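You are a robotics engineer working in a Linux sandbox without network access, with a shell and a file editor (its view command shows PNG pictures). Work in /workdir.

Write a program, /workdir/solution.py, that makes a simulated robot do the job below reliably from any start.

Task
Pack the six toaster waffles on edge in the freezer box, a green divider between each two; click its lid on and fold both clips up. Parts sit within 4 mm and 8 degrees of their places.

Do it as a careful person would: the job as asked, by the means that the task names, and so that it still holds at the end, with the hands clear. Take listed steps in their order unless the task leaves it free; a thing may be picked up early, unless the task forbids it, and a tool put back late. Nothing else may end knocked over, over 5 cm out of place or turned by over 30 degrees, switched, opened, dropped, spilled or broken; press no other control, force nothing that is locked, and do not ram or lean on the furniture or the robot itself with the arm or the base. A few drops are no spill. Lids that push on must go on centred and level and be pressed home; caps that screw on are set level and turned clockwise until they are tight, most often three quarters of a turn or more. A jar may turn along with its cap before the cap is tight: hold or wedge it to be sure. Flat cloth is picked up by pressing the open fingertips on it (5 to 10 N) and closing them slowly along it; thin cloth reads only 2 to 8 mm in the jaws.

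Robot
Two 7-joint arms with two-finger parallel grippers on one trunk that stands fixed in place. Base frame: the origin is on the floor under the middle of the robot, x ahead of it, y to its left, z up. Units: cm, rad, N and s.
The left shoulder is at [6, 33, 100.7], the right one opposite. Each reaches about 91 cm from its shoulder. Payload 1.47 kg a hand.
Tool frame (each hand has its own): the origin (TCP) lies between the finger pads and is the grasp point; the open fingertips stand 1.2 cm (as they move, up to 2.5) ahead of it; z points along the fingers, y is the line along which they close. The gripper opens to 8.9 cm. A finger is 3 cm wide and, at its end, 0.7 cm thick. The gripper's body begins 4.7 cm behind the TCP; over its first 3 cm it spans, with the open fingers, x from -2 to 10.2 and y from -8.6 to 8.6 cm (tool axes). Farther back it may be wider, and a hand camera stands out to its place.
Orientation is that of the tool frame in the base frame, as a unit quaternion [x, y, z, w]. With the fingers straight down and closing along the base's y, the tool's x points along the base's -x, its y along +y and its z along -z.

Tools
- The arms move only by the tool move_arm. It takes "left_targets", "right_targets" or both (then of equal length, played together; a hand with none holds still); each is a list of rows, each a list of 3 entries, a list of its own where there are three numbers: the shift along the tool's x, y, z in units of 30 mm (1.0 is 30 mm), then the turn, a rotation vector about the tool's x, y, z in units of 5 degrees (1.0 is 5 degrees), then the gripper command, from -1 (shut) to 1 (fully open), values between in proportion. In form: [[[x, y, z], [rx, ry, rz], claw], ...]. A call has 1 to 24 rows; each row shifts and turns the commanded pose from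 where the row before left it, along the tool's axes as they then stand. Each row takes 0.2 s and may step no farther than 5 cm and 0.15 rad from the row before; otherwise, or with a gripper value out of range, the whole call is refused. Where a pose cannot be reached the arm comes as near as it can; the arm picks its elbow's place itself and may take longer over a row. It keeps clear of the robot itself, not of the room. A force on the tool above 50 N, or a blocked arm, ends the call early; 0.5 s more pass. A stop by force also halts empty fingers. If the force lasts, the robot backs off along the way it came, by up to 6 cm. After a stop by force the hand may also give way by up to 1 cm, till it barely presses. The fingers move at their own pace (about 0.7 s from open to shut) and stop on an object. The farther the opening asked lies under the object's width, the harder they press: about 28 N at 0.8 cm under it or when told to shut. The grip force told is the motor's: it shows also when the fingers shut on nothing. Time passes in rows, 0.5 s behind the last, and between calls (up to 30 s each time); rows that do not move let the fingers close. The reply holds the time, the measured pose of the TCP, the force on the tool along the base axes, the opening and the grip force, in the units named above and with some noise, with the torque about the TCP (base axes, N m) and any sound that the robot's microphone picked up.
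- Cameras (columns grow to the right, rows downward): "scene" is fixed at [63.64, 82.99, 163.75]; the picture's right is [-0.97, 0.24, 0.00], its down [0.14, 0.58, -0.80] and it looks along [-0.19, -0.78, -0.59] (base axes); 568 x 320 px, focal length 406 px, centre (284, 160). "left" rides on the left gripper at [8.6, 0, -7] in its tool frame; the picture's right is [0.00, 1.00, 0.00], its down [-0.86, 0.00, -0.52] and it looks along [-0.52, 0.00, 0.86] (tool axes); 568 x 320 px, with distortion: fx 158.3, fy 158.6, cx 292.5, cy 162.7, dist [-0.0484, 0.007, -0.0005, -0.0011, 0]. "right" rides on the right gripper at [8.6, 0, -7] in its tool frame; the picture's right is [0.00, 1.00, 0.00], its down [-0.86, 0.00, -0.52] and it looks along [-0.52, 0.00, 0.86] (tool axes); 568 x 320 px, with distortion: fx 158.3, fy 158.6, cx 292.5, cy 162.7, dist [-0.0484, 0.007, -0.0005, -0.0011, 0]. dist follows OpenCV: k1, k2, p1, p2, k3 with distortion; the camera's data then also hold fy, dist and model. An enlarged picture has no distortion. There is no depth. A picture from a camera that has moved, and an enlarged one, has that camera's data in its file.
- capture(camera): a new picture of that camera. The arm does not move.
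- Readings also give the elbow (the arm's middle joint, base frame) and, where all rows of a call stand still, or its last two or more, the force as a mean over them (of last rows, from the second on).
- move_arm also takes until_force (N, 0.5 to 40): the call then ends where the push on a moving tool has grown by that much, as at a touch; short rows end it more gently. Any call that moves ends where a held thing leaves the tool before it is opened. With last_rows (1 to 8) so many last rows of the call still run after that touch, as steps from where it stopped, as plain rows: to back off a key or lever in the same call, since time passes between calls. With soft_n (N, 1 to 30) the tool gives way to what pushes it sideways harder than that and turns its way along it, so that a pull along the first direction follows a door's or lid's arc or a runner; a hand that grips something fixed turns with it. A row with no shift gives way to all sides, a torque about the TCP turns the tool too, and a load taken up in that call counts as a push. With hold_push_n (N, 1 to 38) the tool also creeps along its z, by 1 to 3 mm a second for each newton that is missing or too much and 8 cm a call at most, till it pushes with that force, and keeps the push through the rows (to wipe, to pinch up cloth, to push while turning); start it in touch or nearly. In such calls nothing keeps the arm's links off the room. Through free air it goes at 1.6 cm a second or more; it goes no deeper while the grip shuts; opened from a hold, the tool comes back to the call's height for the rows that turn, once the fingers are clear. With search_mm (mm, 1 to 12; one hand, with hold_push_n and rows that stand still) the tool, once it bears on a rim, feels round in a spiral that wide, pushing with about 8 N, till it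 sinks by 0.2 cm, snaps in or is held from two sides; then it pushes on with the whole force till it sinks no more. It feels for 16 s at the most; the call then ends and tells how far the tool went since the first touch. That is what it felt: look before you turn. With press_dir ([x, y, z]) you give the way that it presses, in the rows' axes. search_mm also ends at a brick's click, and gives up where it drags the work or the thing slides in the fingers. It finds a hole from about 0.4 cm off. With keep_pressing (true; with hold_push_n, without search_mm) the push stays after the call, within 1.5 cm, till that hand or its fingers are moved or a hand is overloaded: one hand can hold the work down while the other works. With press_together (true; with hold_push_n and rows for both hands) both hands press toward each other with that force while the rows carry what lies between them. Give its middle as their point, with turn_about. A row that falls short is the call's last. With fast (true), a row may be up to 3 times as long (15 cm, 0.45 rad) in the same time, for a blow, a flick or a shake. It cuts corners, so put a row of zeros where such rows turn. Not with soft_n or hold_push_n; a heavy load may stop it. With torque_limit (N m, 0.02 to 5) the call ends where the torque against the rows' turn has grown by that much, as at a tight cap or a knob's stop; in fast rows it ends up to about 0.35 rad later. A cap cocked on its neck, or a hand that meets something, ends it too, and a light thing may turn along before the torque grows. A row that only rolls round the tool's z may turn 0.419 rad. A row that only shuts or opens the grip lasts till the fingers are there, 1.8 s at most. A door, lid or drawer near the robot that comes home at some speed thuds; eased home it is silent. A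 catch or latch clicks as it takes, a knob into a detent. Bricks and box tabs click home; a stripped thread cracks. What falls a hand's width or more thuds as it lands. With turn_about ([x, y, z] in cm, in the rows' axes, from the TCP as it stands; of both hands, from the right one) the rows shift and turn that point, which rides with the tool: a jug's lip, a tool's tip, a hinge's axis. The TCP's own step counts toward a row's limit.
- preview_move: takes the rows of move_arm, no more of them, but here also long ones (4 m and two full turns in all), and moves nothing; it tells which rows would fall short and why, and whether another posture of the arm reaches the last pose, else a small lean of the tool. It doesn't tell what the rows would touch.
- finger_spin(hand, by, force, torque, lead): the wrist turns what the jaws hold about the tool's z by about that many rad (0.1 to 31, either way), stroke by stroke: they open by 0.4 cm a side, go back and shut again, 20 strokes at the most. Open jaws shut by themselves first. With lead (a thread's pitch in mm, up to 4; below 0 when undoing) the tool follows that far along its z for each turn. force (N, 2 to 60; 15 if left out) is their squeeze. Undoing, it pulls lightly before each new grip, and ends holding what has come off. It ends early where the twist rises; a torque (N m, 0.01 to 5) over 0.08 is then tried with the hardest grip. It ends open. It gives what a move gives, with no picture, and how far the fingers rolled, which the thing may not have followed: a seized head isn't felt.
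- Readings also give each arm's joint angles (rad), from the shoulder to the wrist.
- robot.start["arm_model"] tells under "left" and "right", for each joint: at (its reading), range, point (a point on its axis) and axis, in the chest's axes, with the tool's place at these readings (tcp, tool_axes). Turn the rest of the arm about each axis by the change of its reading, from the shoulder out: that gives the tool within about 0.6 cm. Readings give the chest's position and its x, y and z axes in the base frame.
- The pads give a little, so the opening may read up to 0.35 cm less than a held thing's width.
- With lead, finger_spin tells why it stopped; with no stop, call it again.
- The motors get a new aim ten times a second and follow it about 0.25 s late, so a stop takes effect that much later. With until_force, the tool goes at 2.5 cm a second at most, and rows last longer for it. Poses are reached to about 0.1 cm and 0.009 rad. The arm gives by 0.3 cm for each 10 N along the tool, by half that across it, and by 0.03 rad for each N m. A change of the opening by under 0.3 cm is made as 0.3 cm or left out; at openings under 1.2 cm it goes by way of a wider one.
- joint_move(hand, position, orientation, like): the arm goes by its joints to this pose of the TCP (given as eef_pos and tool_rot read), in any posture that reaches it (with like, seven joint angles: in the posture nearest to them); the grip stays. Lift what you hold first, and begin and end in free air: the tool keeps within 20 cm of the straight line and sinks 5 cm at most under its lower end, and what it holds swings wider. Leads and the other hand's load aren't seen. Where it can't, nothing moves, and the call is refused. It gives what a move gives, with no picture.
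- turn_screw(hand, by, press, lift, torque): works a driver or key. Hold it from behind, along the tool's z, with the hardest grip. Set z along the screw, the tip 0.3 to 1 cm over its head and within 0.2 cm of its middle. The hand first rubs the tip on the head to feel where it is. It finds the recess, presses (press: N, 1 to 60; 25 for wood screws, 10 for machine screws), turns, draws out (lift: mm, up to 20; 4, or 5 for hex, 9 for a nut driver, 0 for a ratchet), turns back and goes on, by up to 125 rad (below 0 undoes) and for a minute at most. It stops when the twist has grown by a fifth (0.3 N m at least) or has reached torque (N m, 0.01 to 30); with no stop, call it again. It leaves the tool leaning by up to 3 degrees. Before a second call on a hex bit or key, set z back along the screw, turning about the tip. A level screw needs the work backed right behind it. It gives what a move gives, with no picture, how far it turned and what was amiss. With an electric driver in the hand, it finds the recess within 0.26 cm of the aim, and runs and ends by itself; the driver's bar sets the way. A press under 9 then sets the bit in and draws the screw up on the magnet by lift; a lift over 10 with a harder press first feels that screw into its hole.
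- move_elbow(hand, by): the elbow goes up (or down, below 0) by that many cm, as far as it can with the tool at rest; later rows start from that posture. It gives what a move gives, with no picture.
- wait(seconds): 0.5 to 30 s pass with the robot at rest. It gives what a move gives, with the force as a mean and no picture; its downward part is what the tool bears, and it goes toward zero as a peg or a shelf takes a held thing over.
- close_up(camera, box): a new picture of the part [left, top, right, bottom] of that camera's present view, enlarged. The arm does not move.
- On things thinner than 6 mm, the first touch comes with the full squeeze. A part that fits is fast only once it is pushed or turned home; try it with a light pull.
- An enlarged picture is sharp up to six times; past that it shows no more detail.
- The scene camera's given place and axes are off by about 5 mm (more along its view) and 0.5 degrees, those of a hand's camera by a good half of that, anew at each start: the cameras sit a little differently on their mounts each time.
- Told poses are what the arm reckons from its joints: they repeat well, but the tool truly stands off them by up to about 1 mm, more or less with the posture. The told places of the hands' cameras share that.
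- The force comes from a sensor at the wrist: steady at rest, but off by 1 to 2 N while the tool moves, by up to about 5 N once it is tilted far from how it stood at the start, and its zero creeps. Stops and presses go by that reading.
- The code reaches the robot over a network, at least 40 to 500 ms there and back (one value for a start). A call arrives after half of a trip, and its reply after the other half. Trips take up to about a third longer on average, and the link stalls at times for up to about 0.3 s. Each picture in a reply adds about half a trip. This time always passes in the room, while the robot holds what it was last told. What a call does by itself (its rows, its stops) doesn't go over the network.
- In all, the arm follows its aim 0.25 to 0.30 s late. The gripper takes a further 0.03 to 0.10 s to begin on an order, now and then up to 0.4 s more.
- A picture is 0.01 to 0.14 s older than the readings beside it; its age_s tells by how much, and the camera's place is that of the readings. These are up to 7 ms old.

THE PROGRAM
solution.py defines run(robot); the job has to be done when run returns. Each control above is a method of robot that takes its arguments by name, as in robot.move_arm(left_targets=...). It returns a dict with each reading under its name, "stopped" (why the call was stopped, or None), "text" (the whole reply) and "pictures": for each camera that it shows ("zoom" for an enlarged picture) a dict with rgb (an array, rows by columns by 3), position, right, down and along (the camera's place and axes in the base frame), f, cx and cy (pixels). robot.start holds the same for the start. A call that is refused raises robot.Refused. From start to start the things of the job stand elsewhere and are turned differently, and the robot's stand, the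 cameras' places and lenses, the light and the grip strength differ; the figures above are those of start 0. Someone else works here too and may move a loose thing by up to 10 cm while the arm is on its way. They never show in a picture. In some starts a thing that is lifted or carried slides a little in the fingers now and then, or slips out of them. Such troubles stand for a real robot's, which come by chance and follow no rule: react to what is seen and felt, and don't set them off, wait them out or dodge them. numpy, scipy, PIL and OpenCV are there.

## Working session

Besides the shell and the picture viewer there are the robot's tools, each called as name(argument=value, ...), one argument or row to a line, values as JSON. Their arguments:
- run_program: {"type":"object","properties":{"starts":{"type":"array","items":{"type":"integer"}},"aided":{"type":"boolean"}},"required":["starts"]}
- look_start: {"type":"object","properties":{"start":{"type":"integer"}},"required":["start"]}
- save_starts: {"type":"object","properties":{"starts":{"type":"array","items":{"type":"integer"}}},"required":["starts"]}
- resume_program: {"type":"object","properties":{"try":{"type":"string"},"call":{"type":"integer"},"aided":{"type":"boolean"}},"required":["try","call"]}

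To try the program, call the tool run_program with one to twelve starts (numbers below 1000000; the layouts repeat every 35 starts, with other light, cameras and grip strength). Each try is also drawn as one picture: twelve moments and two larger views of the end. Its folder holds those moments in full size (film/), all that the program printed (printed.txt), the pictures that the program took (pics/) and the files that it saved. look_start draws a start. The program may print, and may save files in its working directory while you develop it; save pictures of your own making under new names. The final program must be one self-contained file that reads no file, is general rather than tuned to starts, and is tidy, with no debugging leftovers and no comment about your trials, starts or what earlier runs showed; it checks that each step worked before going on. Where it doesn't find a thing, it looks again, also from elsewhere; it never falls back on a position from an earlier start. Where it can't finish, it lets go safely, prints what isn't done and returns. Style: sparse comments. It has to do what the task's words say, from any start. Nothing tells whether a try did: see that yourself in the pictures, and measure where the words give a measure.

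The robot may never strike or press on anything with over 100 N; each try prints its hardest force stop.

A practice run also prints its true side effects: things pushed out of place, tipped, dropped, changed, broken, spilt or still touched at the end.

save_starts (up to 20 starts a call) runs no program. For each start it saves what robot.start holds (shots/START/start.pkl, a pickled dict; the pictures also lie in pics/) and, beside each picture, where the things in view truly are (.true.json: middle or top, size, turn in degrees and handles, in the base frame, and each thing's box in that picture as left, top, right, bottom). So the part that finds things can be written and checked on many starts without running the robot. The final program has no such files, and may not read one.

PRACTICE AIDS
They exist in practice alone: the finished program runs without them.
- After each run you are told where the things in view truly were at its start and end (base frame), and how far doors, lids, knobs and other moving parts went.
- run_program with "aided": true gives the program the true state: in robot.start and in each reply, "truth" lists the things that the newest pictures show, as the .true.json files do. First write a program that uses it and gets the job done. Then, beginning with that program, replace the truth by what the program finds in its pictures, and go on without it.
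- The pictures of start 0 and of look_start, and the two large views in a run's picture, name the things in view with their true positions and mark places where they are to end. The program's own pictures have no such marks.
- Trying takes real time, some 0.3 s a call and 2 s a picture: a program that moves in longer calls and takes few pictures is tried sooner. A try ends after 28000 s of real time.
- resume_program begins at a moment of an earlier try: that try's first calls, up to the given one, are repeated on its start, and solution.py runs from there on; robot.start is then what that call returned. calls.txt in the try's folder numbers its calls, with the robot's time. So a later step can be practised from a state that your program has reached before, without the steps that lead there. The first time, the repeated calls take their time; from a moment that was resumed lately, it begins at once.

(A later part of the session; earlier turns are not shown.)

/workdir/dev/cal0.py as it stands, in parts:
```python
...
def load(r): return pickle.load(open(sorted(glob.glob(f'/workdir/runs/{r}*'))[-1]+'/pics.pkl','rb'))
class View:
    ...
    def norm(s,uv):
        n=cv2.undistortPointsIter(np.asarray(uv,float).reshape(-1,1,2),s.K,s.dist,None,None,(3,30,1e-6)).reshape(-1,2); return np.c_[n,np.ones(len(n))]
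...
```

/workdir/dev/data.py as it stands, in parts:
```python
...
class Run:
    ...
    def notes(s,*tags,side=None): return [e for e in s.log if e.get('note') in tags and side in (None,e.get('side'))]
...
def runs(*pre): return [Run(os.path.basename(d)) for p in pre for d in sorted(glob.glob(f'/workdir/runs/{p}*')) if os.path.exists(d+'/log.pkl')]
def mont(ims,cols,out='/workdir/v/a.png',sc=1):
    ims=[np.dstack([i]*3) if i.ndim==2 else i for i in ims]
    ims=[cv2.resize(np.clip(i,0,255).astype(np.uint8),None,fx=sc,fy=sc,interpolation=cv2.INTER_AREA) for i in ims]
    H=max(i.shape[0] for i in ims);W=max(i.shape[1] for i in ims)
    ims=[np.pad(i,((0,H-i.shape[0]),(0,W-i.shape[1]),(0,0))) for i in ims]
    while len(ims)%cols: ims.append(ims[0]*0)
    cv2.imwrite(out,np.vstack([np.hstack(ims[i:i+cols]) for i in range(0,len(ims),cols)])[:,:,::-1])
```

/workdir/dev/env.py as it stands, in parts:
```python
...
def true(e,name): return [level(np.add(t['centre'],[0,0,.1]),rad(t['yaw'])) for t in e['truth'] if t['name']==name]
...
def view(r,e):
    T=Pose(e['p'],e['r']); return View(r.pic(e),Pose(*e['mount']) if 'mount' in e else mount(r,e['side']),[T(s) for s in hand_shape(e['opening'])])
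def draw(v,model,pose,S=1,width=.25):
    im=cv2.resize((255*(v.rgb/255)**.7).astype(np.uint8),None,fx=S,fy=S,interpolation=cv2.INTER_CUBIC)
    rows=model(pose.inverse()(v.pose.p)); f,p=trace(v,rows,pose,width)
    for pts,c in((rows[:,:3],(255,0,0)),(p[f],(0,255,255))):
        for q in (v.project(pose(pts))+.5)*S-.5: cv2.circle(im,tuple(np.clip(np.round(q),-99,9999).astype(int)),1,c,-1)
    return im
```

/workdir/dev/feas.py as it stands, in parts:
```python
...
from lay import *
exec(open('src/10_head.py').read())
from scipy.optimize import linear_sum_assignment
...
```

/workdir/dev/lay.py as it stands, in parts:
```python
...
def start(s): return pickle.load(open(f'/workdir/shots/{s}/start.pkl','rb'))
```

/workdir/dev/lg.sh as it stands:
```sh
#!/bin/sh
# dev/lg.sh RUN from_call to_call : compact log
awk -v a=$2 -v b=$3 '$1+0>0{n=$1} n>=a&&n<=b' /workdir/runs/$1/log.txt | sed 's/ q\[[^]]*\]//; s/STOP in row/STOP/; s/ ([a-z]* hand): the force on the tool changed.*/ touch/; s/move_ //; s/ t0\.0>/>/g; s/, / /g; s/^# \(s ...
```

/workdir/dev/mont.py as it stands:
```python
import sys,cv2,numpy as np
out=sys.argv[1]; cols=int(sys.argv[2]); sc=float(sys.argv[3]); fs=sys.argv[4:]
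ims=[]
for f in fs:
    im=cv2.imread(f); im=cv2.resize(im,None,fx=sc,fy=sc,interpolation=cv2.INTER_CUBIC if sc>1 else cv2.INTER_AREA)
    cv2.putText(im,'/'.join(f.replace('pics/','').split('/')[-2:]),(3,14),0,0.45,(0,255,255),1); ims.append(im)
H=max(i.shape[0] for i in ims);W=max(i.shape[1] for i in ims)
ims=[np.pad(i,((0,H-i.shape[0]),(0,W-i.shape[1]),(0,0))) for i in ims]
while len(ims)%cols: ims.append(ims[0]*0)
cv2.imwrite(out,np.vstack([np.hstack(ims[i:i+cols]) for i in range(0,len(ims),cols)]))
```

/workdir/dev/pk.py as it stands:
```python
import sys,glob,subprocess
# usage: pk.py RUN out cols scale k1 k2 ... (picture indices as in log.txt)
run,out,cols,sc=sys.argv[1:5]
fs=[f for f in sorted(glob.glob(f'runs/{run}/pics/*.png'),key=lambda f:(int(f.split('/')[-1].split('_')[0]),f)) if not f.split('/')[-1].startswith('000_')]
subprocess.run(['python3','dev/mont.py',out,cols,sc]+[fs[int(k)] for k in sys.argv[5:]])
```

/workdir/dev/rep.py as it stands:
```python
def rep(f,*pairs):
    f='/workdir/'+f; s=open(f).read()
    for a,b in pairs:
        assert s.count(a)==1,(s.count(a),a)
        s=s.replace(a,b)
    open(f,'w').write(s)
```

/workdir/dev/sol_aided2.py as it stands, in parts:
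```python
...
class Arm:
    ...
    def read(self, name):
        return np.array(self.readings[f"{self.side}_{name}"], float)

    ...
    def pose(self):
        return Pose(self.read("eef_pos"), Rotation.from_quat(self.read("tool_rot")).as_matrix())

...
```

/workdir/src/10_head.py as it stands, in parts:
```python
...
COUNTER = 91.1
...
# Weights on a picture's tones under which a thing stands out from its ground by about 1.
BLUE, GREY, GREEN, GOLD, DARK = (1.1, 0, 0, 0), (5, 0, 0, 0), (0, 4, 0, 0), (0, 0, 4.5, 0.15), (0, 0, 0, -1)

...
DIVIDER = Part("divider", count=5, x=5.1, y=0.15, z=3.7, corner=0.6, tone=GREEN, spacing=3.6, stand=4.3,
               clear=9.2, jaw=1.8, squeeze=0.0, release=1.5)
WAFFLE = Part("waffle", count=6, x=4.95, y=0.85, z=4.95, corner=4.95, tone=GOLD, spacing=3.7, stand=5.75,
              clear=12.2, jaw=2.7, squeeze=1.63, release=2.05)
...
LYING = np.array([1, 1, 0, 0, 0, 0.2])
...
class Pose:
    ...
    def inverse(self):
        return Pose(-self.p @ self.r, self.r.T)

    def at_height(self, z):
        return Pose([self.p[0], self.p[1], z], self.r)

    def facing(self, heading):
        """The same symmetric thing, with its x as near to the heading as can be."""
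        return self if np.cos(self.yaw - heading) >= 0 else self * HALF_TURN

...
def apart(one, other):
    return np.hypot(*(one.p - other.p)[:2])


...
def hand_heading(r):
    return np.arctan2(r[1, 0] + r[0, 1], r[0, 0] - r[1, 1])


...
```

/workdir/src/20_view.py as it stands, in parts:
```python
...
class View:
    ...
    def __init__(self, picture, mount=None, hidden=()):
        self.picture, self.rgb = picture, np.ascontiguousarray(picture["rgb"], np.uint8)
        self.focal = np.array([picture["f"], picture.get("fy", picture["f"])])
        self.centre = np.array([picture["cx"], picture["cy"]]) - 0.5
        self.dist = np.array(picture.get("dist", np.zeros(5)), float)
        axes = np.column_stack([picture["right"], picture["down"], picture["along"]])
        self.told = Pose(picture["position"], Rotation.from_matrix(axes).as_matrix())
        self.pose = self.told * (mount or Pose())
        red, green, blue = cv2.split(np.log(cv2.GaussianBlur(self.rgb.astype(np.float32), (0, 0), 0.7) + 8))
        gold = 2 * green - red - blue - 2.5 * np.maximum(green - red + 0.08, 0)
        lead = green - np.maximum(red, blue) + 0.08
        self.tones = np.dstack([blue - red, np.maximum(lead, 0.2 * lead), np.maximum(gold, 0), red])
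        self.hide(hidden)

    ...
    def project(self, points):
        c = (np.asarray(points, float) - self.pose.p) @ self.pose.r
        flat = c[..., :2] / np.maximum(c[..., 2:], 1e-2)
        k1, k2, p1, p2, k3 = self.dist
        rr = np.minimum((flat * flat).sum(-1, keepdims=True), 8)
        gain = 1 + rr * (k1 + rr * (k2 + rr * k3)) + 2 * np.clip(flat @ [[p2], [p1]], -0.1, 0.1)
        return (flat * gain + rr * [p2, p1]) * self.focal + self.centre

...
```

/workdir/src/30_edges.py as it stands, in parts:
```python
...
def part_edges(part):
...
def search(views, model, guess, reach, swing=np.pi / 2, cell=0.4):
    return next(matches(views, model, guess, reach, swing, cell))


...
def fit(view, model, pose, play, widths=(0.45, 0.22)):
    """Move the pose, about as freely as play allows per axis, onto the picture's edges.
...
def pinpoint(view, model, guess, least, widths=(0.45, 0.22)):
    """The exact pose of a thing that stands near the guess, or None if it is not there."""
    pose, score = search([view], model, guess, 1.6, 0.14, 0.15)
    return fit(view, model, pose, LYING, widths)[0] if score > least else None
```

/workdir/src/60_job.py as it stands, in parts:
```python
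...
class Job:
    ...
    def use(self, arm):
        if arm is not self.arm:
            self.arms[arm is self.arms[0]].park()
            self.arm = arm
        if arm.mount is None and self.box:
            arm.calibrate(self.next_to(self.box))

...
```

```bash
cd /workdir && cat dev/t_hand.py; cat dev/t_x.py
```

```text
exec(open('/workdir/dev/env.py').read())
FLAT=np.array([1,1,0,0,0,.2])
for part,name in ((DIVIDER,'divider'),(WAFFLE,'toaster waffle')):
  A=[]; model=part_edges(part)
  for r in runs('015','016'):
    out=[]
    for e in r.notes('pick '+name,'place '+name):
        v=view(r,e); tool=Pose(e['p'],e['r']); T=min(true(e,name),key=lambda t:np.linalg.norm(t.p-tool([0,0,4]))).facing(hand_heading(tool.r))
        if 'pick' in e['note']: ep=(T.inverse()*fit(v,model,T,FLAT)[0]).p; continue
        if np.linalg.norm(T.p-tool.p)>7: 
            print('empty hand',search([v],model,level(tool([0,0,2.45])-[0,0,1.1],hand_heading(tool.r)),.6,0,.15)[1]); continue
        B=true(e,'freezer box')[0].at_height(COUNTER).facing(T.yaw); eb=(B.inverse()*fit(v,box_edges,B,FLAT)[0]).p
        f,sh=fit(v,model,T,np.array([1,1,0,0,0,0])); eh=(T.inverse()*f).p; sc=search([v],model,T,.6,0,.15)[1]
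        ky=(T.inverse()(tool.p))[1]
        out.append([ep[0]-eb[0],eh[0]-eb[0],ky-eb[1],eh[1]-eb[1],sh,sc])
    out=np.array(out); A+=list(out); print(r.name[4:].ljust(9),out.mean(0),out.std(0)[:4],out.min(0)[4:])
  print('pick-box x, hand-box x, tool-box y, hand-box y',np.mean(A,0),np.std(A,0))
exec(open('/workdir/dev/env.py').read())
ims=[]; model=part_edges(DIVIDER); rng=np.random.default_rng(0)
for r in runs('015','016'):
  for e in r.notes('pick divider'):
    v=view(r,e); T=min(true(e,'divider'),key=lambda t:np.linalg.norm(t.p-e['item'][0])).facing(e['item'][1])
    E=[(T.inverse()*pinpoint(v,model,T+[*rng.uniform(-.8,.8,2),0],.5,(.3,.9,.45,.22))).p[0] for k in range(4)]
    if np.abs(E).max()>.3:
        print(r.name,np.array(E)); im=draw(v,model,T,S=2,width=.45); c=int(v.project(T([0,0,3.7]))[0]); ims.append(np.hstack([im[:,2*c-50:2*c+50],np.dstack([cv2.resize(np.nan_to_num(v.tones[...,1])*600+50,None,fx=2,fy=2)[:,2*c-40:2*c+40]]*3)]))
mont(ims[:9],9)
```

```bash
cd /workdir && cat > dev/q1.py <<'EOF'
exec(open('/workdir/dev/env.py').read())
r=Run('018_start148'); model=part_edges(DIVIDER); ims=[]
for e in r.log:
    if e.get('note') and e['pic'] in (20,21) and 'side' in e:
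        v=view(r,e); tool=Pose(e['p'],e['r']); T=min(true(e,'divider'),key=lambda t:np.linalg.norm(t.p-tool([0,0,6]))).facing(hand_heading(tool.r))
        print(e['pic'],e['note'],T.p,np.degrees(T.yaw)); ims.append(draw(v,model,T,S=2))
mont(ims,2)
EOF
rm -f v/a.png; python dev/q1.py
```

```text
20 sight_part [ 55.  -11.2  95.4] 119.0
21 sight_box [ 65.9 -21.9 104. ] 51.00000000000001
```

View /workdir/v/a.png

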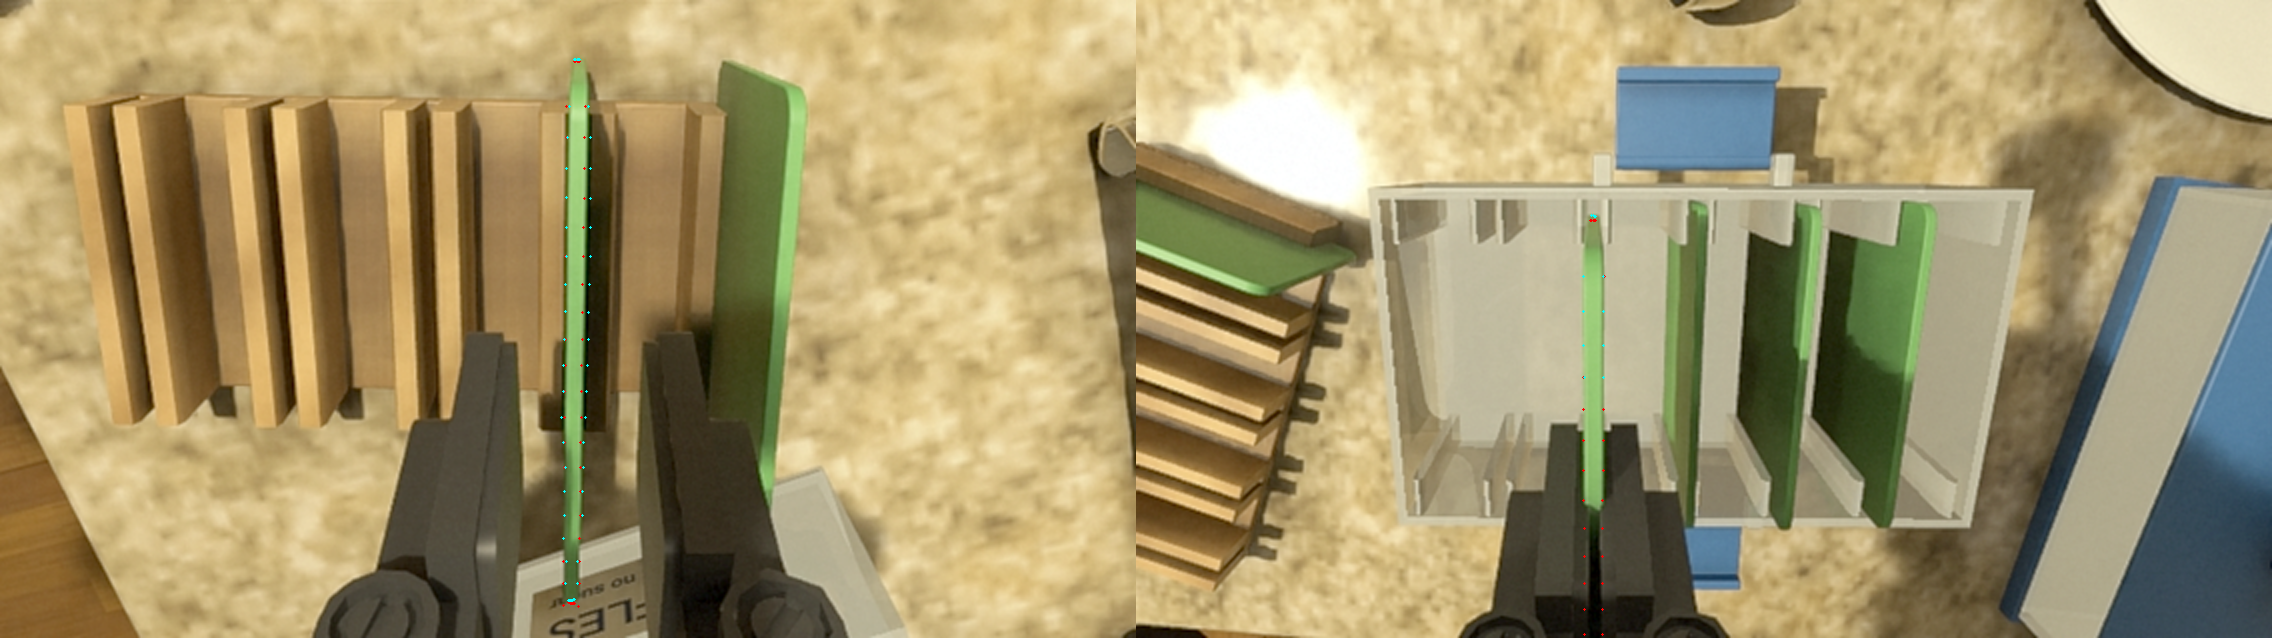

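```bash
cd /workdir && cat > dev/q2.py <<'EOF'
exec(open('/workdir/dev/env.py').read())
import matplotlib; matplotlib.use('Agg')
EOF
python dev/q2.py 2>&1 | tail -1
cat > dev/q2.py <<'EOF'
exec(open('/workdir/dev/env.py').read())
model=part_edges(DIVIDER); ims=[]
for r in runs('017','018'):
  n={'pick':0,'carry':0}
  for e in r.log:
    if e.get('note') and 'side' in e and 'stack' in e:
        kind='pick' if e['stack'][-2:]==['pick','sight_part'] else 'carry' if e['stack'][-2:]==['carry','sight_box'] else None
        if not kind or not(0.15<e['opening']<0.5 or 1.7<e['opening']<1.9 and kind=='pick'): continue
        n[kind]+=1
        if n[kind] not in (2,4): continue
        v=view(r,e); tool=Pose(e['p'],e['r']); T=min(true(e,'divider'),key=lambda t:np.linalg.norm(t.p-tool([0,0,6]))).facing(hand_heading(tool.r))
        rows=model(T.inverse()(v.pose.p)); tip=rows[np.argmax(rows[:,0])]
        c=v.project(T(tip[:3])).astype(int)
        im=np.pad(v.rgb,((60,60),(60,60),(0,0)))[c[1]+60-25:c[1]+60+65,c[0]+60-18:c[0]+60+18]
        t=np.pad(np.nan_to_num(v.tones[...,1]),60)[c[1]+60-25:c[1]+60+65,c[0]+60-18:c[0]+60+18]
        im=np.vstack([im,np.dstack([np.clip(t*500+40,0,255)]*3)]).astype(np.uint8)
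        im=cv2.resize(im,None,fx=3,fy=3,interpolation=cv2.INTER_CUBIC); im[75,:15]=(255,0,0); im[75+270,:15]=(255,0,0)
        cv2.putText(im,r.name[9:]+kind[0],(2,15),0,.5,(255,0,0),1); ims.append(im)
mont(ims,12)
EOF
rm -f v/a.png; python dev/q2.py
```

```text
ModuleNotFoundError: No module named 'matplotlib'
```

View /workdir/v/a.png

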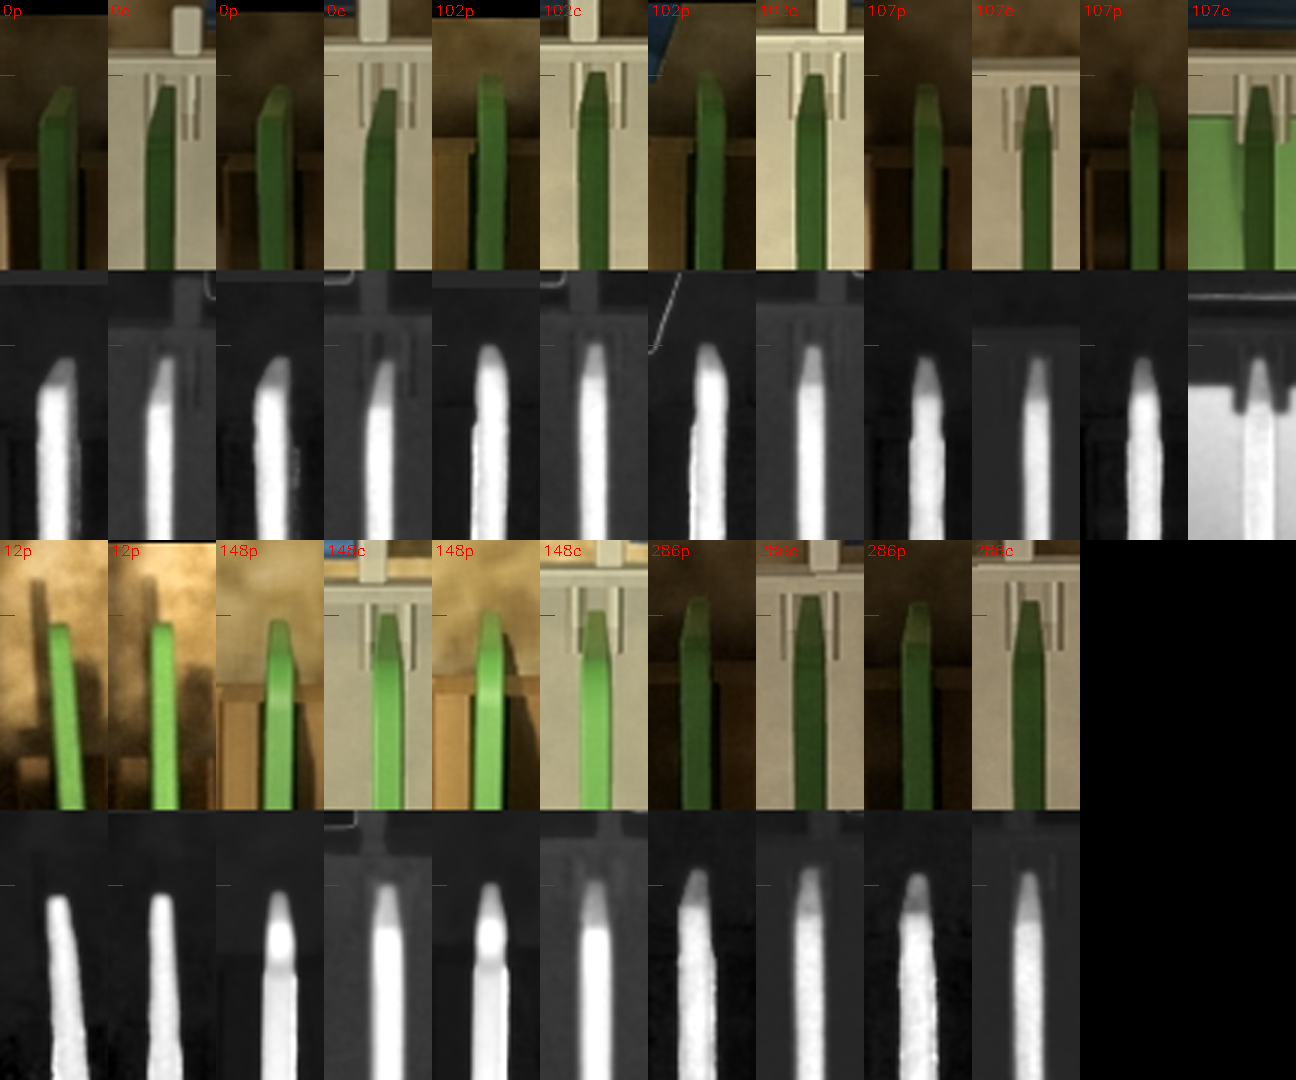

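```bash
cd /workdir
cat > dev/t_x2.py <<'EOF'
exec(open('/workdir/dev/env.py').read())
from multiprocessing import Pool
def looks(r,name,kind):
    if r.name<'017': return r.notes(('pick ' if kind=='pick' else 'place ')+name)
    st=['pick','sight_part'] if kind=='pick' else ['carry','sight_box']
    lo,hi={('divider','pick'):(1.7,1.9),('divider','carry'):(.15,.5),('toaster waffle','pick'):(2.5,2.9),('toaster waffle','carry'):(1.5,1.8)}[name,kind]
    return [e for e in r.log if e.get('stack',[])[-2:]==st and lo<e['opening']<hi]
def one(r):
    rng=np.random.default_rng(0); name,part=(('divider',DIVIDER),('toaster waffle',WAFFLE))[len(sys.argv)>1]; model=part_edges(part); P=[];H=[];S=[]
    for e in looks(r,name,'pick')[:10]:
        v=view(r,e); tool=Pose(e['p'],e['r']); T=min(true(e,name),key=lambda t:np.linalg.norm(t.p-tool([0,0,8]))).facing(hand_heading(tool.r))
        if apart(T,tool)>3: continue
        for k in range(3):
            f=pinpoint(v,model,T+[*rng.uniform(-.8,.8,2),0],.3,(.3,.9,.45,.22)); P.append((T.inverse()*f).p[:2] if f else [9,9])
        S.append(search([v],model,T,1.6,.14,.15)[1])
    for e in looks(r,name,'carry')[:10]:
        v=view(r,e); tool=Pose(e['p'],e['r']); T=min(true(e,name),key=lambda t:np.linalg.norm(t.p-tool([0,0,4]))).facing(hand_heading(tool.r))
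        if np.linalg.norm(T.p-tool.p)>7: continue
        B=true(e,'freezer box')[0].at_height(COUNTER).facing(T.yaw); eb=(B.inverse()*fit(v,box_edges,B,LYING)[0]).p
        for d in (-.4,0,.4):
            f,sh=fit(v,model,T*Pose([d,0,0]),np.array([1,1,0,0,0,0]),(.8,.45,.22)); H.append([(T.inverse()*f).p[0]-eb[0],sh])
    P=np.array(P);H=np.array(H)
    if len(P)==0 or len(H)==0: return ''
    return f'{r.name:13} pick x {np.median(P[:,0]):5.2f} [{P[:,0].min():5.2f} {P[:,0].max():5.2f}] y [{P[:,1].min():5.2f} {P[:,1].max():5.2f}] score {min(S):.2f} | hand-box x {np.median(H[:,0]):5.2f} [{H[:,0].min():5.2f} {H[:,0].max():5.2f}] share {H[:,1].min():.2f}'
if __name__=='__main__':
    for s in Pool(os.cpu_count()).map(one,runs(*os.environ.get('R','015 016 017 018').split())): print(s)
EOF
nproc; time python dev/t_x2.py
cat > /tmp/e.py <<'EOF'
exec(open('/workdir/dev/rep.py').read())
rep('src/20_view.py',("np.maximum(lead, 0.2 * lead)","np.tanh(np.maximum(5 * lead, 0.8 * lead))"))
rep('src/10_head.py',("(0, 4, 0, 0)","(0, 1.15, 0, 0)"))
EOF
python /tmp/e.py; python dev/t_x2.py
```

```text
2
015_start0    pick x -0.17 [-0.25 -0.11] y [-0.15 -0.09] score 0.94 | hand-box x -0.07 [-0.09  0.03] share 0.67
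015_start1    pick x  0.12 [ 0.07  0.18] y [-0.01  0.07] score 0.96 | hand-box x -0.04 [-0.70  0.02] share 0.44
015_start12   pick x -0.05 [-0.11 -0.01] y [-0.05  0.11] score 0.94 | hand-box x -0.08 [-0.72 -0.06] share 0.56
015_start32   pick x -0.03 [-0.72  0.04] y [ 0.01  0.07] score 0.89 | hand-box x  0.01 [-0.02  0.07] share 0.61
016_start102  pick x  0.04 [-0.03  0.09] y [-0.12 -0.02] score 0.93 | hand-box x -0.07 [-0.61  0.05] share 0.56
016_start107  pick x -0.03 [-0.62 -0.01] y [-0.10 -0.05] score 0.90 | hand-box x -0.03 [-0.89 -0.01] share 0.56
016_start148  pick x -0.11 [-0.13 -0.02] y [-0.17 -0.08] score 0.93 | hand-box x  0.06 [-0.71  0.11] share 0.61
016_start197  pick x -0.25 [-0.30 -0.03] y [-0.03  0.06] score 0.95 | hand-box x -0.06 [-0.12  0.01] share 0.61
016_start229  pick x -0.09 [-0.12 -0.02] y [-0.03  0.01] score 0.92 | hand-box x -0.10 [-0.54  0.39] share 0.39
016_start250  pick x  0.02 [-0.00  0.05] y [-0.08 -0.03] score 0.94 | hand-box x  0.00 [-0.09  0.07] share 0.67
016_start286  pick x  0.07 [ 0.03  0.10] y [ 0.05  0.15] score 0.93 | hand-box x -0.06 [-0.73  0.05] share 0.61
016_start324  pick x -0.20 [-0.29 -0.11] y [-0.03  0.02] score 0.94 | hand-box x -0.10 [-0.86 -0.06] share 0.50
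016_start360  pick x -0.09 [-0.10 -0.05] y [-0.14 -0.07] score 0.91 | hand-box x -0.53 [-0.63  0.42] share 0.56
016_start409  pick x -0.10 [-0.15 -0.05] y [-0.09  0.02] score 0.88 | hand-box x -0.02 [-0.07 -0.02] share 0.52
017_start0    pick x -0.24 [-0.31 -0.17] y [-0.20 -0.09] score 0.95 | hand-box x -0.07 [-0.76  0.02] share 0.50
018_start102  pick x  0.07 [ 0.01  0.12] y [-0.04  0.04] score 0.92 | hand-box x -0.09 [-0.72 -0.03] share 0.61
018_start107  pick x -0.27 [-0.29 -0.19] y [-0.18 -0.12] score 0.93 | hand-box x -0.18 [-0.90  0.45] share 0.33
018_start12   pick x -0.09 [-0.12 -0.03] y [ 0.00  0.09] score 0.79 | hand-box x -0.07 [-0.07 -0.07] share 0.94
018_start148  pick x -0.01 [-0.07  0.06] y [-0.08 -0.02] score 0.93 | hand-box x -0.05 [-0.80  0.13] share 0.50
018_start286  pick x  0.19 [-0.39  0.23] y [ 0.00  0.12] score 0.92 | hand-box x -0.04 [-0.68  0.04] share 0.61
015_start0    pick x -0.19 [-0.25 -0.13] y [-0.15 -0.10] score 0.95 | hand-box x -0.05 [-0.08  0.03] share 0.67
015_start1    pick x  0.12 [ 0.05  0.17] y [-0.01  0.07] score 0.97 | hand-box x -0.00 [-0.06  0.03] share 0.78
015_start12   pick x -0.05 [-0.12 -0.01] y [-0.05  0.12] score 0.95 | hand-box x -0.06 [-0.10 -0.04] share 0.72
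015_start32   pick x -0.05 [-0.08  0.02] y [ 0.01  0.07] score 0.87 | hand-box x  0.03 [-0.02  0.09] share 0.72
016_start102  pick x  0.02 [-0.03  0.07] y [-0.11 -0.01] score 0.90 | hand-box x -0.05 [-0.06  0.06] share 0.72
016_start107  pick x -0.03 [-0.15 -0.01] y [-0.10 -0.05] score 0.91 | hand-box x -0.00 [-0.03  0.01] share 0.56
016_start148  pick x -0.13 [-0.17 -0.03] y [-0.15 -0.08] score 0.93 | hand-box x  0.10 [ 0.03  0.13] share 0.67
016_start197  pick x -0.28 [-0.31 -0.11] y [-0.03  0.06] score 0.95 | hand-box x -0.04 [-0.11  0.02] share 0.72
016_start229  pick x -0.10 [-0.13 -0.04] y [-0.03  0.01] score 0.93 | hand-box x -0.10 [-0.48 -0.05] share 0.54
016_start250  pick x -0.00 [-0.01  0.05] y [-0.08 -0.02] score 0.93 | hand-box x  0.01 [-0.08  0.08] share 0.67
016_start286  pick x  0.07 [ 0.02  0.08] y [ 0.05  0.15] score 0.94 | hand-box x -0.05 [-0.12  0.06] share 0.78
016_start324  pick x -0.21 [-0.31 -0.13] y [-0.02  0.02] score 0.93 | hand-box x -0.09 [-0.09 -0.05] share 0.67
016_start360  pick x -0.10 [-0.10 -0.06] y [-0.14 -0.07] score 0.92 | hand-box x -0.07 [-0.13 -0.05] share 0.61
016_start409  pick x -0.11 [-0.16 -0.06] y [-0.09  0.01] score 0.88 | hand-box x -0.01 [-0.06  0.44] share 0.36
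017_start0    pick x -0.26 [-0.33 -0.19] y [-0.22 -0.10] score 0.95 | hand-box x -0.05 [-0.14  0.03] share 0.78
018_start102  pick x  0.06 [ 0.01  0.09] y [-0.05  0.02] score 0.92 | hand-box x -0.07 [-0.11 -0.02] share 0.72
018_start107  pick x -0.27 [-0.30 -0.22] y [-0.18 -0.12] score 0.94 | hand-box x -0.14 [-0.44  0.45] share 0.11
018_start12   pick x -0.08 [-0.10 -0.03] y [-0.00  0.10] score 0.78 | hand-box x -0.05 [-0.05 -0.05] share 0.94
018_start148  pick x -0.03 [-0.08  0.05] y [-0.08 -0.01] score 0.92 | hand-box x  0.02 [-0.04  0.14] share 0.67
018_start286  pick x  0.19 [ 0.16  0.22] y [ 0.00  0.12] score 0.93 | hand-box x -0.03 [-0.08  0.05] share 0.67
real	0m13.500s
user	0m22.994s
sys	0m0.711s
```

```bash
cd /workdir; rm -f v/a.png; python dev/pk.py 018_start148 v/a.png 3 1 78 79 80 83 84 85 2>&1 | tail -3; ls v
```

```text
a.jpg
a.png
b.jpg
b.png
c.png
scenes0.jpg
scenes1.jpg
scenes2.jpg
```

View /workdir/v/a.png

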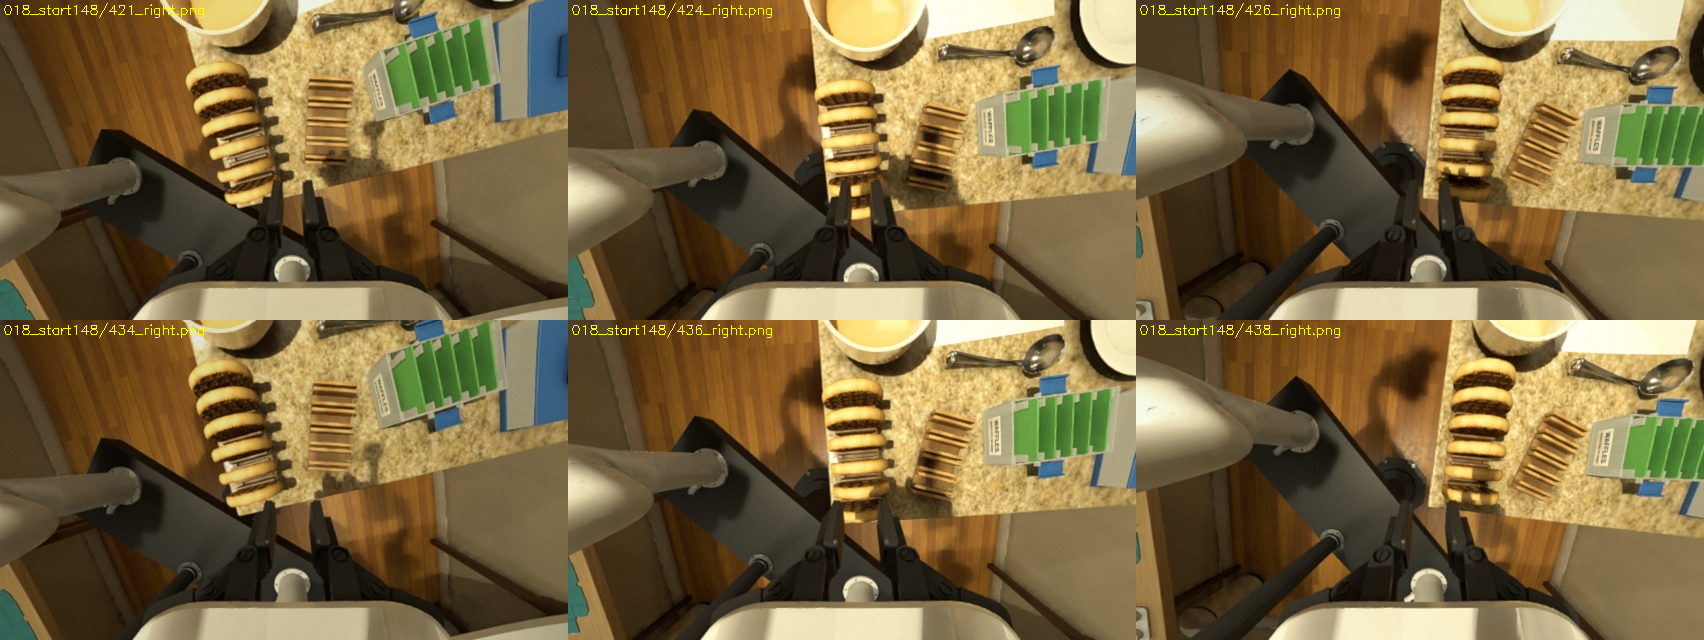

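```bash
cd /workdir && awk '$1+0>=405 && $1+0<=486' runs/018_start148/log.txt | grep 'move_ r' | awk '{n=$5; sub("n","",n); if (n+0>=6) print}' | sed 's/ F\[[^]]*\]//; s/move_ //' | cut -c1-130; python - <<'EOF'
import pickle,numpy as np
np.set_printoptions(precision=2,suppress=True,linewidth=200)
s=pickle.load(open('/workdir/shots/0/start.pkl','rb'))
for h in ('left','right'):
    m=s['arm_model'][h]
    print(h,{k:np.array(v).tolist() for k,v in m.items()})
EOF
```

```text
407 t669.5 r n13 p[74.09, -29.05, 106.5] o2.67/0.0 q[2.4, -1.0, -1.7, 1.1, -0.8, 1.3, -0.5]  
409 t672.8 r n11 p[38.38, -12.63, 113.99] o2.67/0.1 q[1.5, -0.8, -0.6, 2.2, -0.6, 1.3, 0.5]  
415 t679.2 r n12 p[35.56, -7.39, 106.91] o2.67/0.1 q[2.2, -1.1, -1.1, 2.0, -0.6, 1.6, -1.1]  
420 t688.1 r n14 p[74.03, -29.06, 113.85] o1.65/1.0 q[2.6, -1.0, -1.7, 0.7, -0.8, 1.6, -0.6]  
423 t693.7 r n9 p[74.22, -29.03, 102.1] o1.65/0.7 q[2.3, -1.1, -1.7, 1.2, -0.9, 1.3, -0.5]  
428 t701.0 r n14 p[37.66, -4.76, 106.81] o2.73/0.1 q[2.4, -1.0, -1.1, 1.9, -0.6, 1.6, -1.1]  
433 t709.9 r n13 p[70.94, -26.99, 113.87] o1.68/1.3 q[2.7, -0.9, -1.8, 0.7, -0.8, 1.8, -0.5]  
436 t715.4 r n9 p[71.97, -26.9, 102.09] o1.68/0.9 q[2.4, -1.0, -1.7, 1.2, -0.9, 1.4, -0.4]  
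441 t722.4 r n13 p[39.43, -1.74, 107.03] o2.64/0.1 q[2.0, -0.2, -1.0, 1.9, -0.4, 1.4, 1.7]  
448 t732.9 r n14 p[69.58, -24.93, 113.93] o1.68/1.1 q[2.6, -0.8, -1.7, 0.8, -0.8, 1.7, -0.4]  
451 t738.4 r n9 p[69.65, -24.89, 102.24] o1.68/0.2 q[2.4, -0.9, -1.7, 1.3, -0.8, 1.4, -0.3]  
456 t745.9 r n13 p[42.32, 0.32, 106.73] o2.67/0.1 q[2.6, -0.9, -1.3, 1.6, -0.7, 1.6, -1.1]  
461 t754.6 r n13 p[67.27, -22.94, 113.66] o1.65/1.2 q[2.5, -0.8, -1.7, 1.0, -0.7, 1.6, -0.4]  
464 t760.1 r n9 p[67.26, -23.07, 101.93] o1.65/1.0 q[2.3, -0.9, -1.7, 1.5, -0.8, 1.3, -0.3]  
469 t767.5 r n13 p[44.69, 3.03, 106.82] o2.73/0.1 q[2.8, -0.9, -1.4, 1.5, -0.7, 1.7, -1.2]  
474 t776.2 r n13 p[64.83, -21.09, 113.73] o1.68/0.8 q[2.4, -0.7, -1.6, 1.2, -0.7, 1.6, -0.3]  
477 t781.8 r n9 p[64.84, -21.09, 102.01] o1.68/1.5 q[2.3, -0.8, -1.6, 1.6, -0.7, 1.3, -0.2]  
482 t789.0 r n13 p[47.42, 5.09, 107.55] o2.64/0.1 q[3.1, -0.8, -1.6, 1.4, -1.0, 1.8, 1.9]  
486 t792.7 r n15 p[47.43, 4.91, 108.19] o2.64/0.1 q[3.1, -0.7, -1.6, 1.4, -1.0, 1.8, 1.9]  
left {'at': [-0.81332, -0.2412, 0.28222, 1.7743, 0.06702, 1.60117, 2.60298], 'range': [[-3.05433, 3.05433], [-2.02458, 2.05949], [-3.05433, 3.05433], [-0.05236, 3.15905], [-3.05433, 3.05433], [-1.65806, 3.10669], [-3.05433, 3.05433]], 'point': [[6.0, 33.0, 0.0], [6.0, 33.0, 0.0], [1.19, 27.92, 28.45], [5.62, 30.47, 29.66], [35.11, 47.43, 38.36], [35.11, 47.43, 38.36], [41.63, 51.3, 28.65]], 'axis': [[0.0, 0.0, -1.0], [-0.7265, 0.6871, 0.0], [0.1641, 0.1735, -0.9711], [-0.512, 0.8564, 0.0665], [-0.8589, -0.5113, -0.0285], [-0.5115, 0.8593, -0.0004], [0.0013, 0.0013, 1.0]], 'slides': [False, False, False, False, False, False, False], 'tcp': [41.61, 51.28, 13.67], 'tool_axes': [[-1.0, 0.0016, 0.0013], [0.0016, 1.0, -0.0013], [-0.0013, -0.0013, -1.0]]}
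right {'at': [1.3062, -0.57229, -0.46845, 1.5413, -0.28885, 2.10504, -2.39075], 'range': [[-3.05433, 3.05433], [-2.02458, 2.05949], [-3.05433, 3.05433], [-0.05236, 3.15905], [-3.05433, 3.05433], [-1.65806, 3.10669], [-3.05433, 3.05433]], 'point': [[6.0, -33.0, 0.0], [6.0, -33.0, 0.0], [1.85, -48.31, 24.63], [5.17, -45.13, 27.17], [25.42, -29.1, 50.96], [25.42, -29.1, 50.96], [30.95, -23.91, 41.25]], 'axis': [[0.0, 0.0, 1.0], [-0.9652, 0.2616, 0.0], [-0.1416, -0.5226, 0.8407], [-0.7619, 0.5997, 0.2445], [0.6275, 0.5903, 0.5077], [-0.6848, 0.7288, -0.001], [-0.0006, -0.0018, -1.0]], 'slides': [False, False, False, False, False, False, False], 'tcp': [30.94, -23.94, 26.27], 'tool_axes': [[-1.0, -0.0034, 0.0006], [-0.0034, 1.0, -0.0018], [-0.0006, -0.0018, -1.0]]}
```

```bash
cd /workdir && grep -n '^# \(pick\|carry\|insert_\|is_seated\|take_stock\|recover\|put_back\|find_stand\|locate\)' runs/018_start12/log.txt | cut -c1-200 | sed 's/ t0\.0>/>/g' | head -14; dev/lg.sh 018_start12 88 112
```

```text
32:# locate ( dividers row_edges <56.79 -2.64 95.40 y-57.9> 0.35 ()) -> <56.39 -0.04 95.40 y-57.9>
33:# find_stand ( divider) -> (<50.30 -3.87 95.40 y-57.9> <53.35 -1.95 95.40 y-57.9> <56.39 -0.04 95.40 y-57.9> <59.44 1.88 95.40 y-57.9> <62.49 3.79 95.40 y-57.9>)
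59:# pick ( divider <62.49 3.79 95.40 y-57.9> <-0.89 0.00 3.11 y0.0 t35.0>) -> <-0.90 0.00 3.11 y0.0 t35.0>
66:# carry ( divider <-0.90 0.00 3.11 y0.0 t35.0> 6.20) -> <-0.90 0.00 3.11 y0.0 t35.0>
128:# insert_divider ( <-0.90 0.00 3.11 y0.0 t35.0> 6.20) -> False
134:# put_back ( 1.50) -> None
139:# is_seated ( divider <-0.89 0.00 3.11 y0.0 t35.0> 6.20) -> False
146:# take_stock ( divider 5) -> (<59.39 1.96 95.40 y-57.9> <56.39 0.16 95.40 y-57.9> <62.39 3.96 95.40 y-57.9> <53.39 -1.84 95.40 y-57.9> <50.79 -3.84 95.40 y-61.0>)
159:# pick ( divider <50.79 -3.84 95.40 y-61.0> <-1.10 0.00 2.83 y0.0 t45.0>) RAISED Setback('the fingers met something beside a divider')
163:# recover ( the fingers met something beside a divider 1.80) -> None
168:# is_seated ( divider <-1.10 0.00 2.83 y0.0 t45.0> 6.20) -> False
175:# take_stock ( divider 5) -> (<59.39 1.96 95.40 y-57.9> <56.39 0.16 95.40 y-57.9> <62.39 3.96 95.40 y-57.9> <50.59 -3.84 95.40 y-57.9> <53.39 -1.84 95.40 y-54.7>)
183:# pick ( divider <50.59 -3.84 95.40 y-57.9> <-1.10 0.00 2.83 y0.0 t45.0>) RAISED Setback('the fingers met something beside a divider')
187:# recover ( the fingers met something beside a divider 1.80) -> None
88 t212.2 l n9 p[50.27 -2.87 102.67] F[-0.2 0.0 -0.1] o1.79/0.1  
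# search part_edges (<50.49 -3.99 95.40 y-57.0> 0.99)
# fit part_edges (<50.48 -3.90 95.40 y-57.0> 0.79)
# sight_part ( divider <50.79 -3.84 95.40 y-61.0>) -> <50.48 -3.90 95.40 y-57.0>
90 t214.8 l n5 p[49.91 -2.92 102.82] F[-0.3 0.2 0.1] o1.79/0.0  
# search part_edges (<50.48 -3.90 95.40 y-57.0> 1.00)
# fit part_edges (<50.49 -3.92 95.40 y-57.0> 0.81)
# sight_part ( divider <50.48 -3.90 95.40 y-57.0>) -> <50.49 -3.92 95.40 y-57.0>
92 t218.0 l n2 p[49.92 -3.01 99.65] F[-0.3 0.0 -0.2] o1.79/0.1  STOP 2 touch
# pick ( divider <50.79 -3.84 95.40 y-61.0> <-1.10 0.00 2.83 y0.0 t45.0>) RAISED Setback('the fingers met something beside a divider')
93 t219.2 l n1 p[49.93 -3.02 99.7] F[-0.3 -0.1 -0.2] o1.79/0.1  
94 t220.9 l n3 p[49.91 -3.0 104.25] F[-0.2 -0.2 -0.3] o1.79/0.1  
# let_go ( 1.80) -> None
# recover ( the fingers met something beside a divider 1.80) -> None
95 t223.9 l n10 p[73.21 -10.33 102.58] F[-0.3 0.0 -0.4] o1.79/0.0  
# search part_edges (<72.81 -12.11 95.20 y-70.8> 0.03)
# sight_part ( divider <73.71 -11.36 95.20 y-62.8>) -> None
# is_seated ( divider <-1.10 0.00 2.83 y0.0 t45.0> 6.20) -> False
97 t227.2 l n9 p[47.63 -2.52 113.99] F[-0.2 -0.1 -0.1] o1.79/0.1  
99 t229.2 l n2 p[54.66 1.03 114.03] F[0.0 -0.6 0.6] o1.79/0.1  
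101 t231.9 l n2 p[55.25 8.98 113.91] F[0.1 -0.3 0.3] o1.79/0.0  
# take_stock ( divider 5) -> (<59.39 1.96 95.40 y-57.9> <56.39 0.16 95.40 y-57.9> <62.39 3.96 95.40 y-57.9> <50.59 -3.84 95.40 y-57.9> <53.39 -1.84 95
103 t236.2 l n9 p[49.97 -2.92 102.78] F[-0.5 -0.3 0.2] o1.79/0.1  
# search part_edges (<50.44 -3.84 95.40 y-57.9> 0.98)
# fit part_edges (<50.48 -3.92 95.40 y-57.0> 0.87)
# sight_part ( divider <50.59 -3.84 95.40 y-57.9>) -> <50.48 -3.92 95.40 y-57.0>
105 t239.5 l n2 p[49.93 -3.0 99.59] F[-0.2 -0.1 0.0] o1.79/0.0  STOP 2 touch
# pick ( divider <50.59 -3.84 95.40 y-57.9> <-1.10 0.00 2.83 y0.0 t45.0>) RAISED Setback('the fingers met something beside a divider')
106 t240.6 l n1 p[49.94 -3.0 99.63] F[-0.3 0.0 -0.1] o1.79/0.1  
107 t242.3 l n3 p[49.91 -3.02 104.18] F[-0.3 -0.2 -0.2] o1.79/0.1  
# let_go ( 1.80) -> None
# recover ( the fingers met something beside a divider 1.80) -> None
108 t245.4 l n10 p[73.15 -10.36 102.57] F[-0.3 0.1 -0.1] o1.79/0.0  
# search part_edges (<72.66 -12.11 95.20 y-64.8> 0.04)
# sight_part ( divider <73.71 -11.36 95.20 y-62.8>) -> None
# is_seated ( divider <-1.10 0.00 2.83 y0.0 t45.0> 6.20) -> False
110 t248.7 l n9 p[47.71 -2.48 114.02] F[0.0 0.2 -0.1] o1.79/0.0  
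112 t250.6 l n2 p[54.66 1.01 114.07] F[0.0 -0.2 0.4] o1.79/0.0  
```

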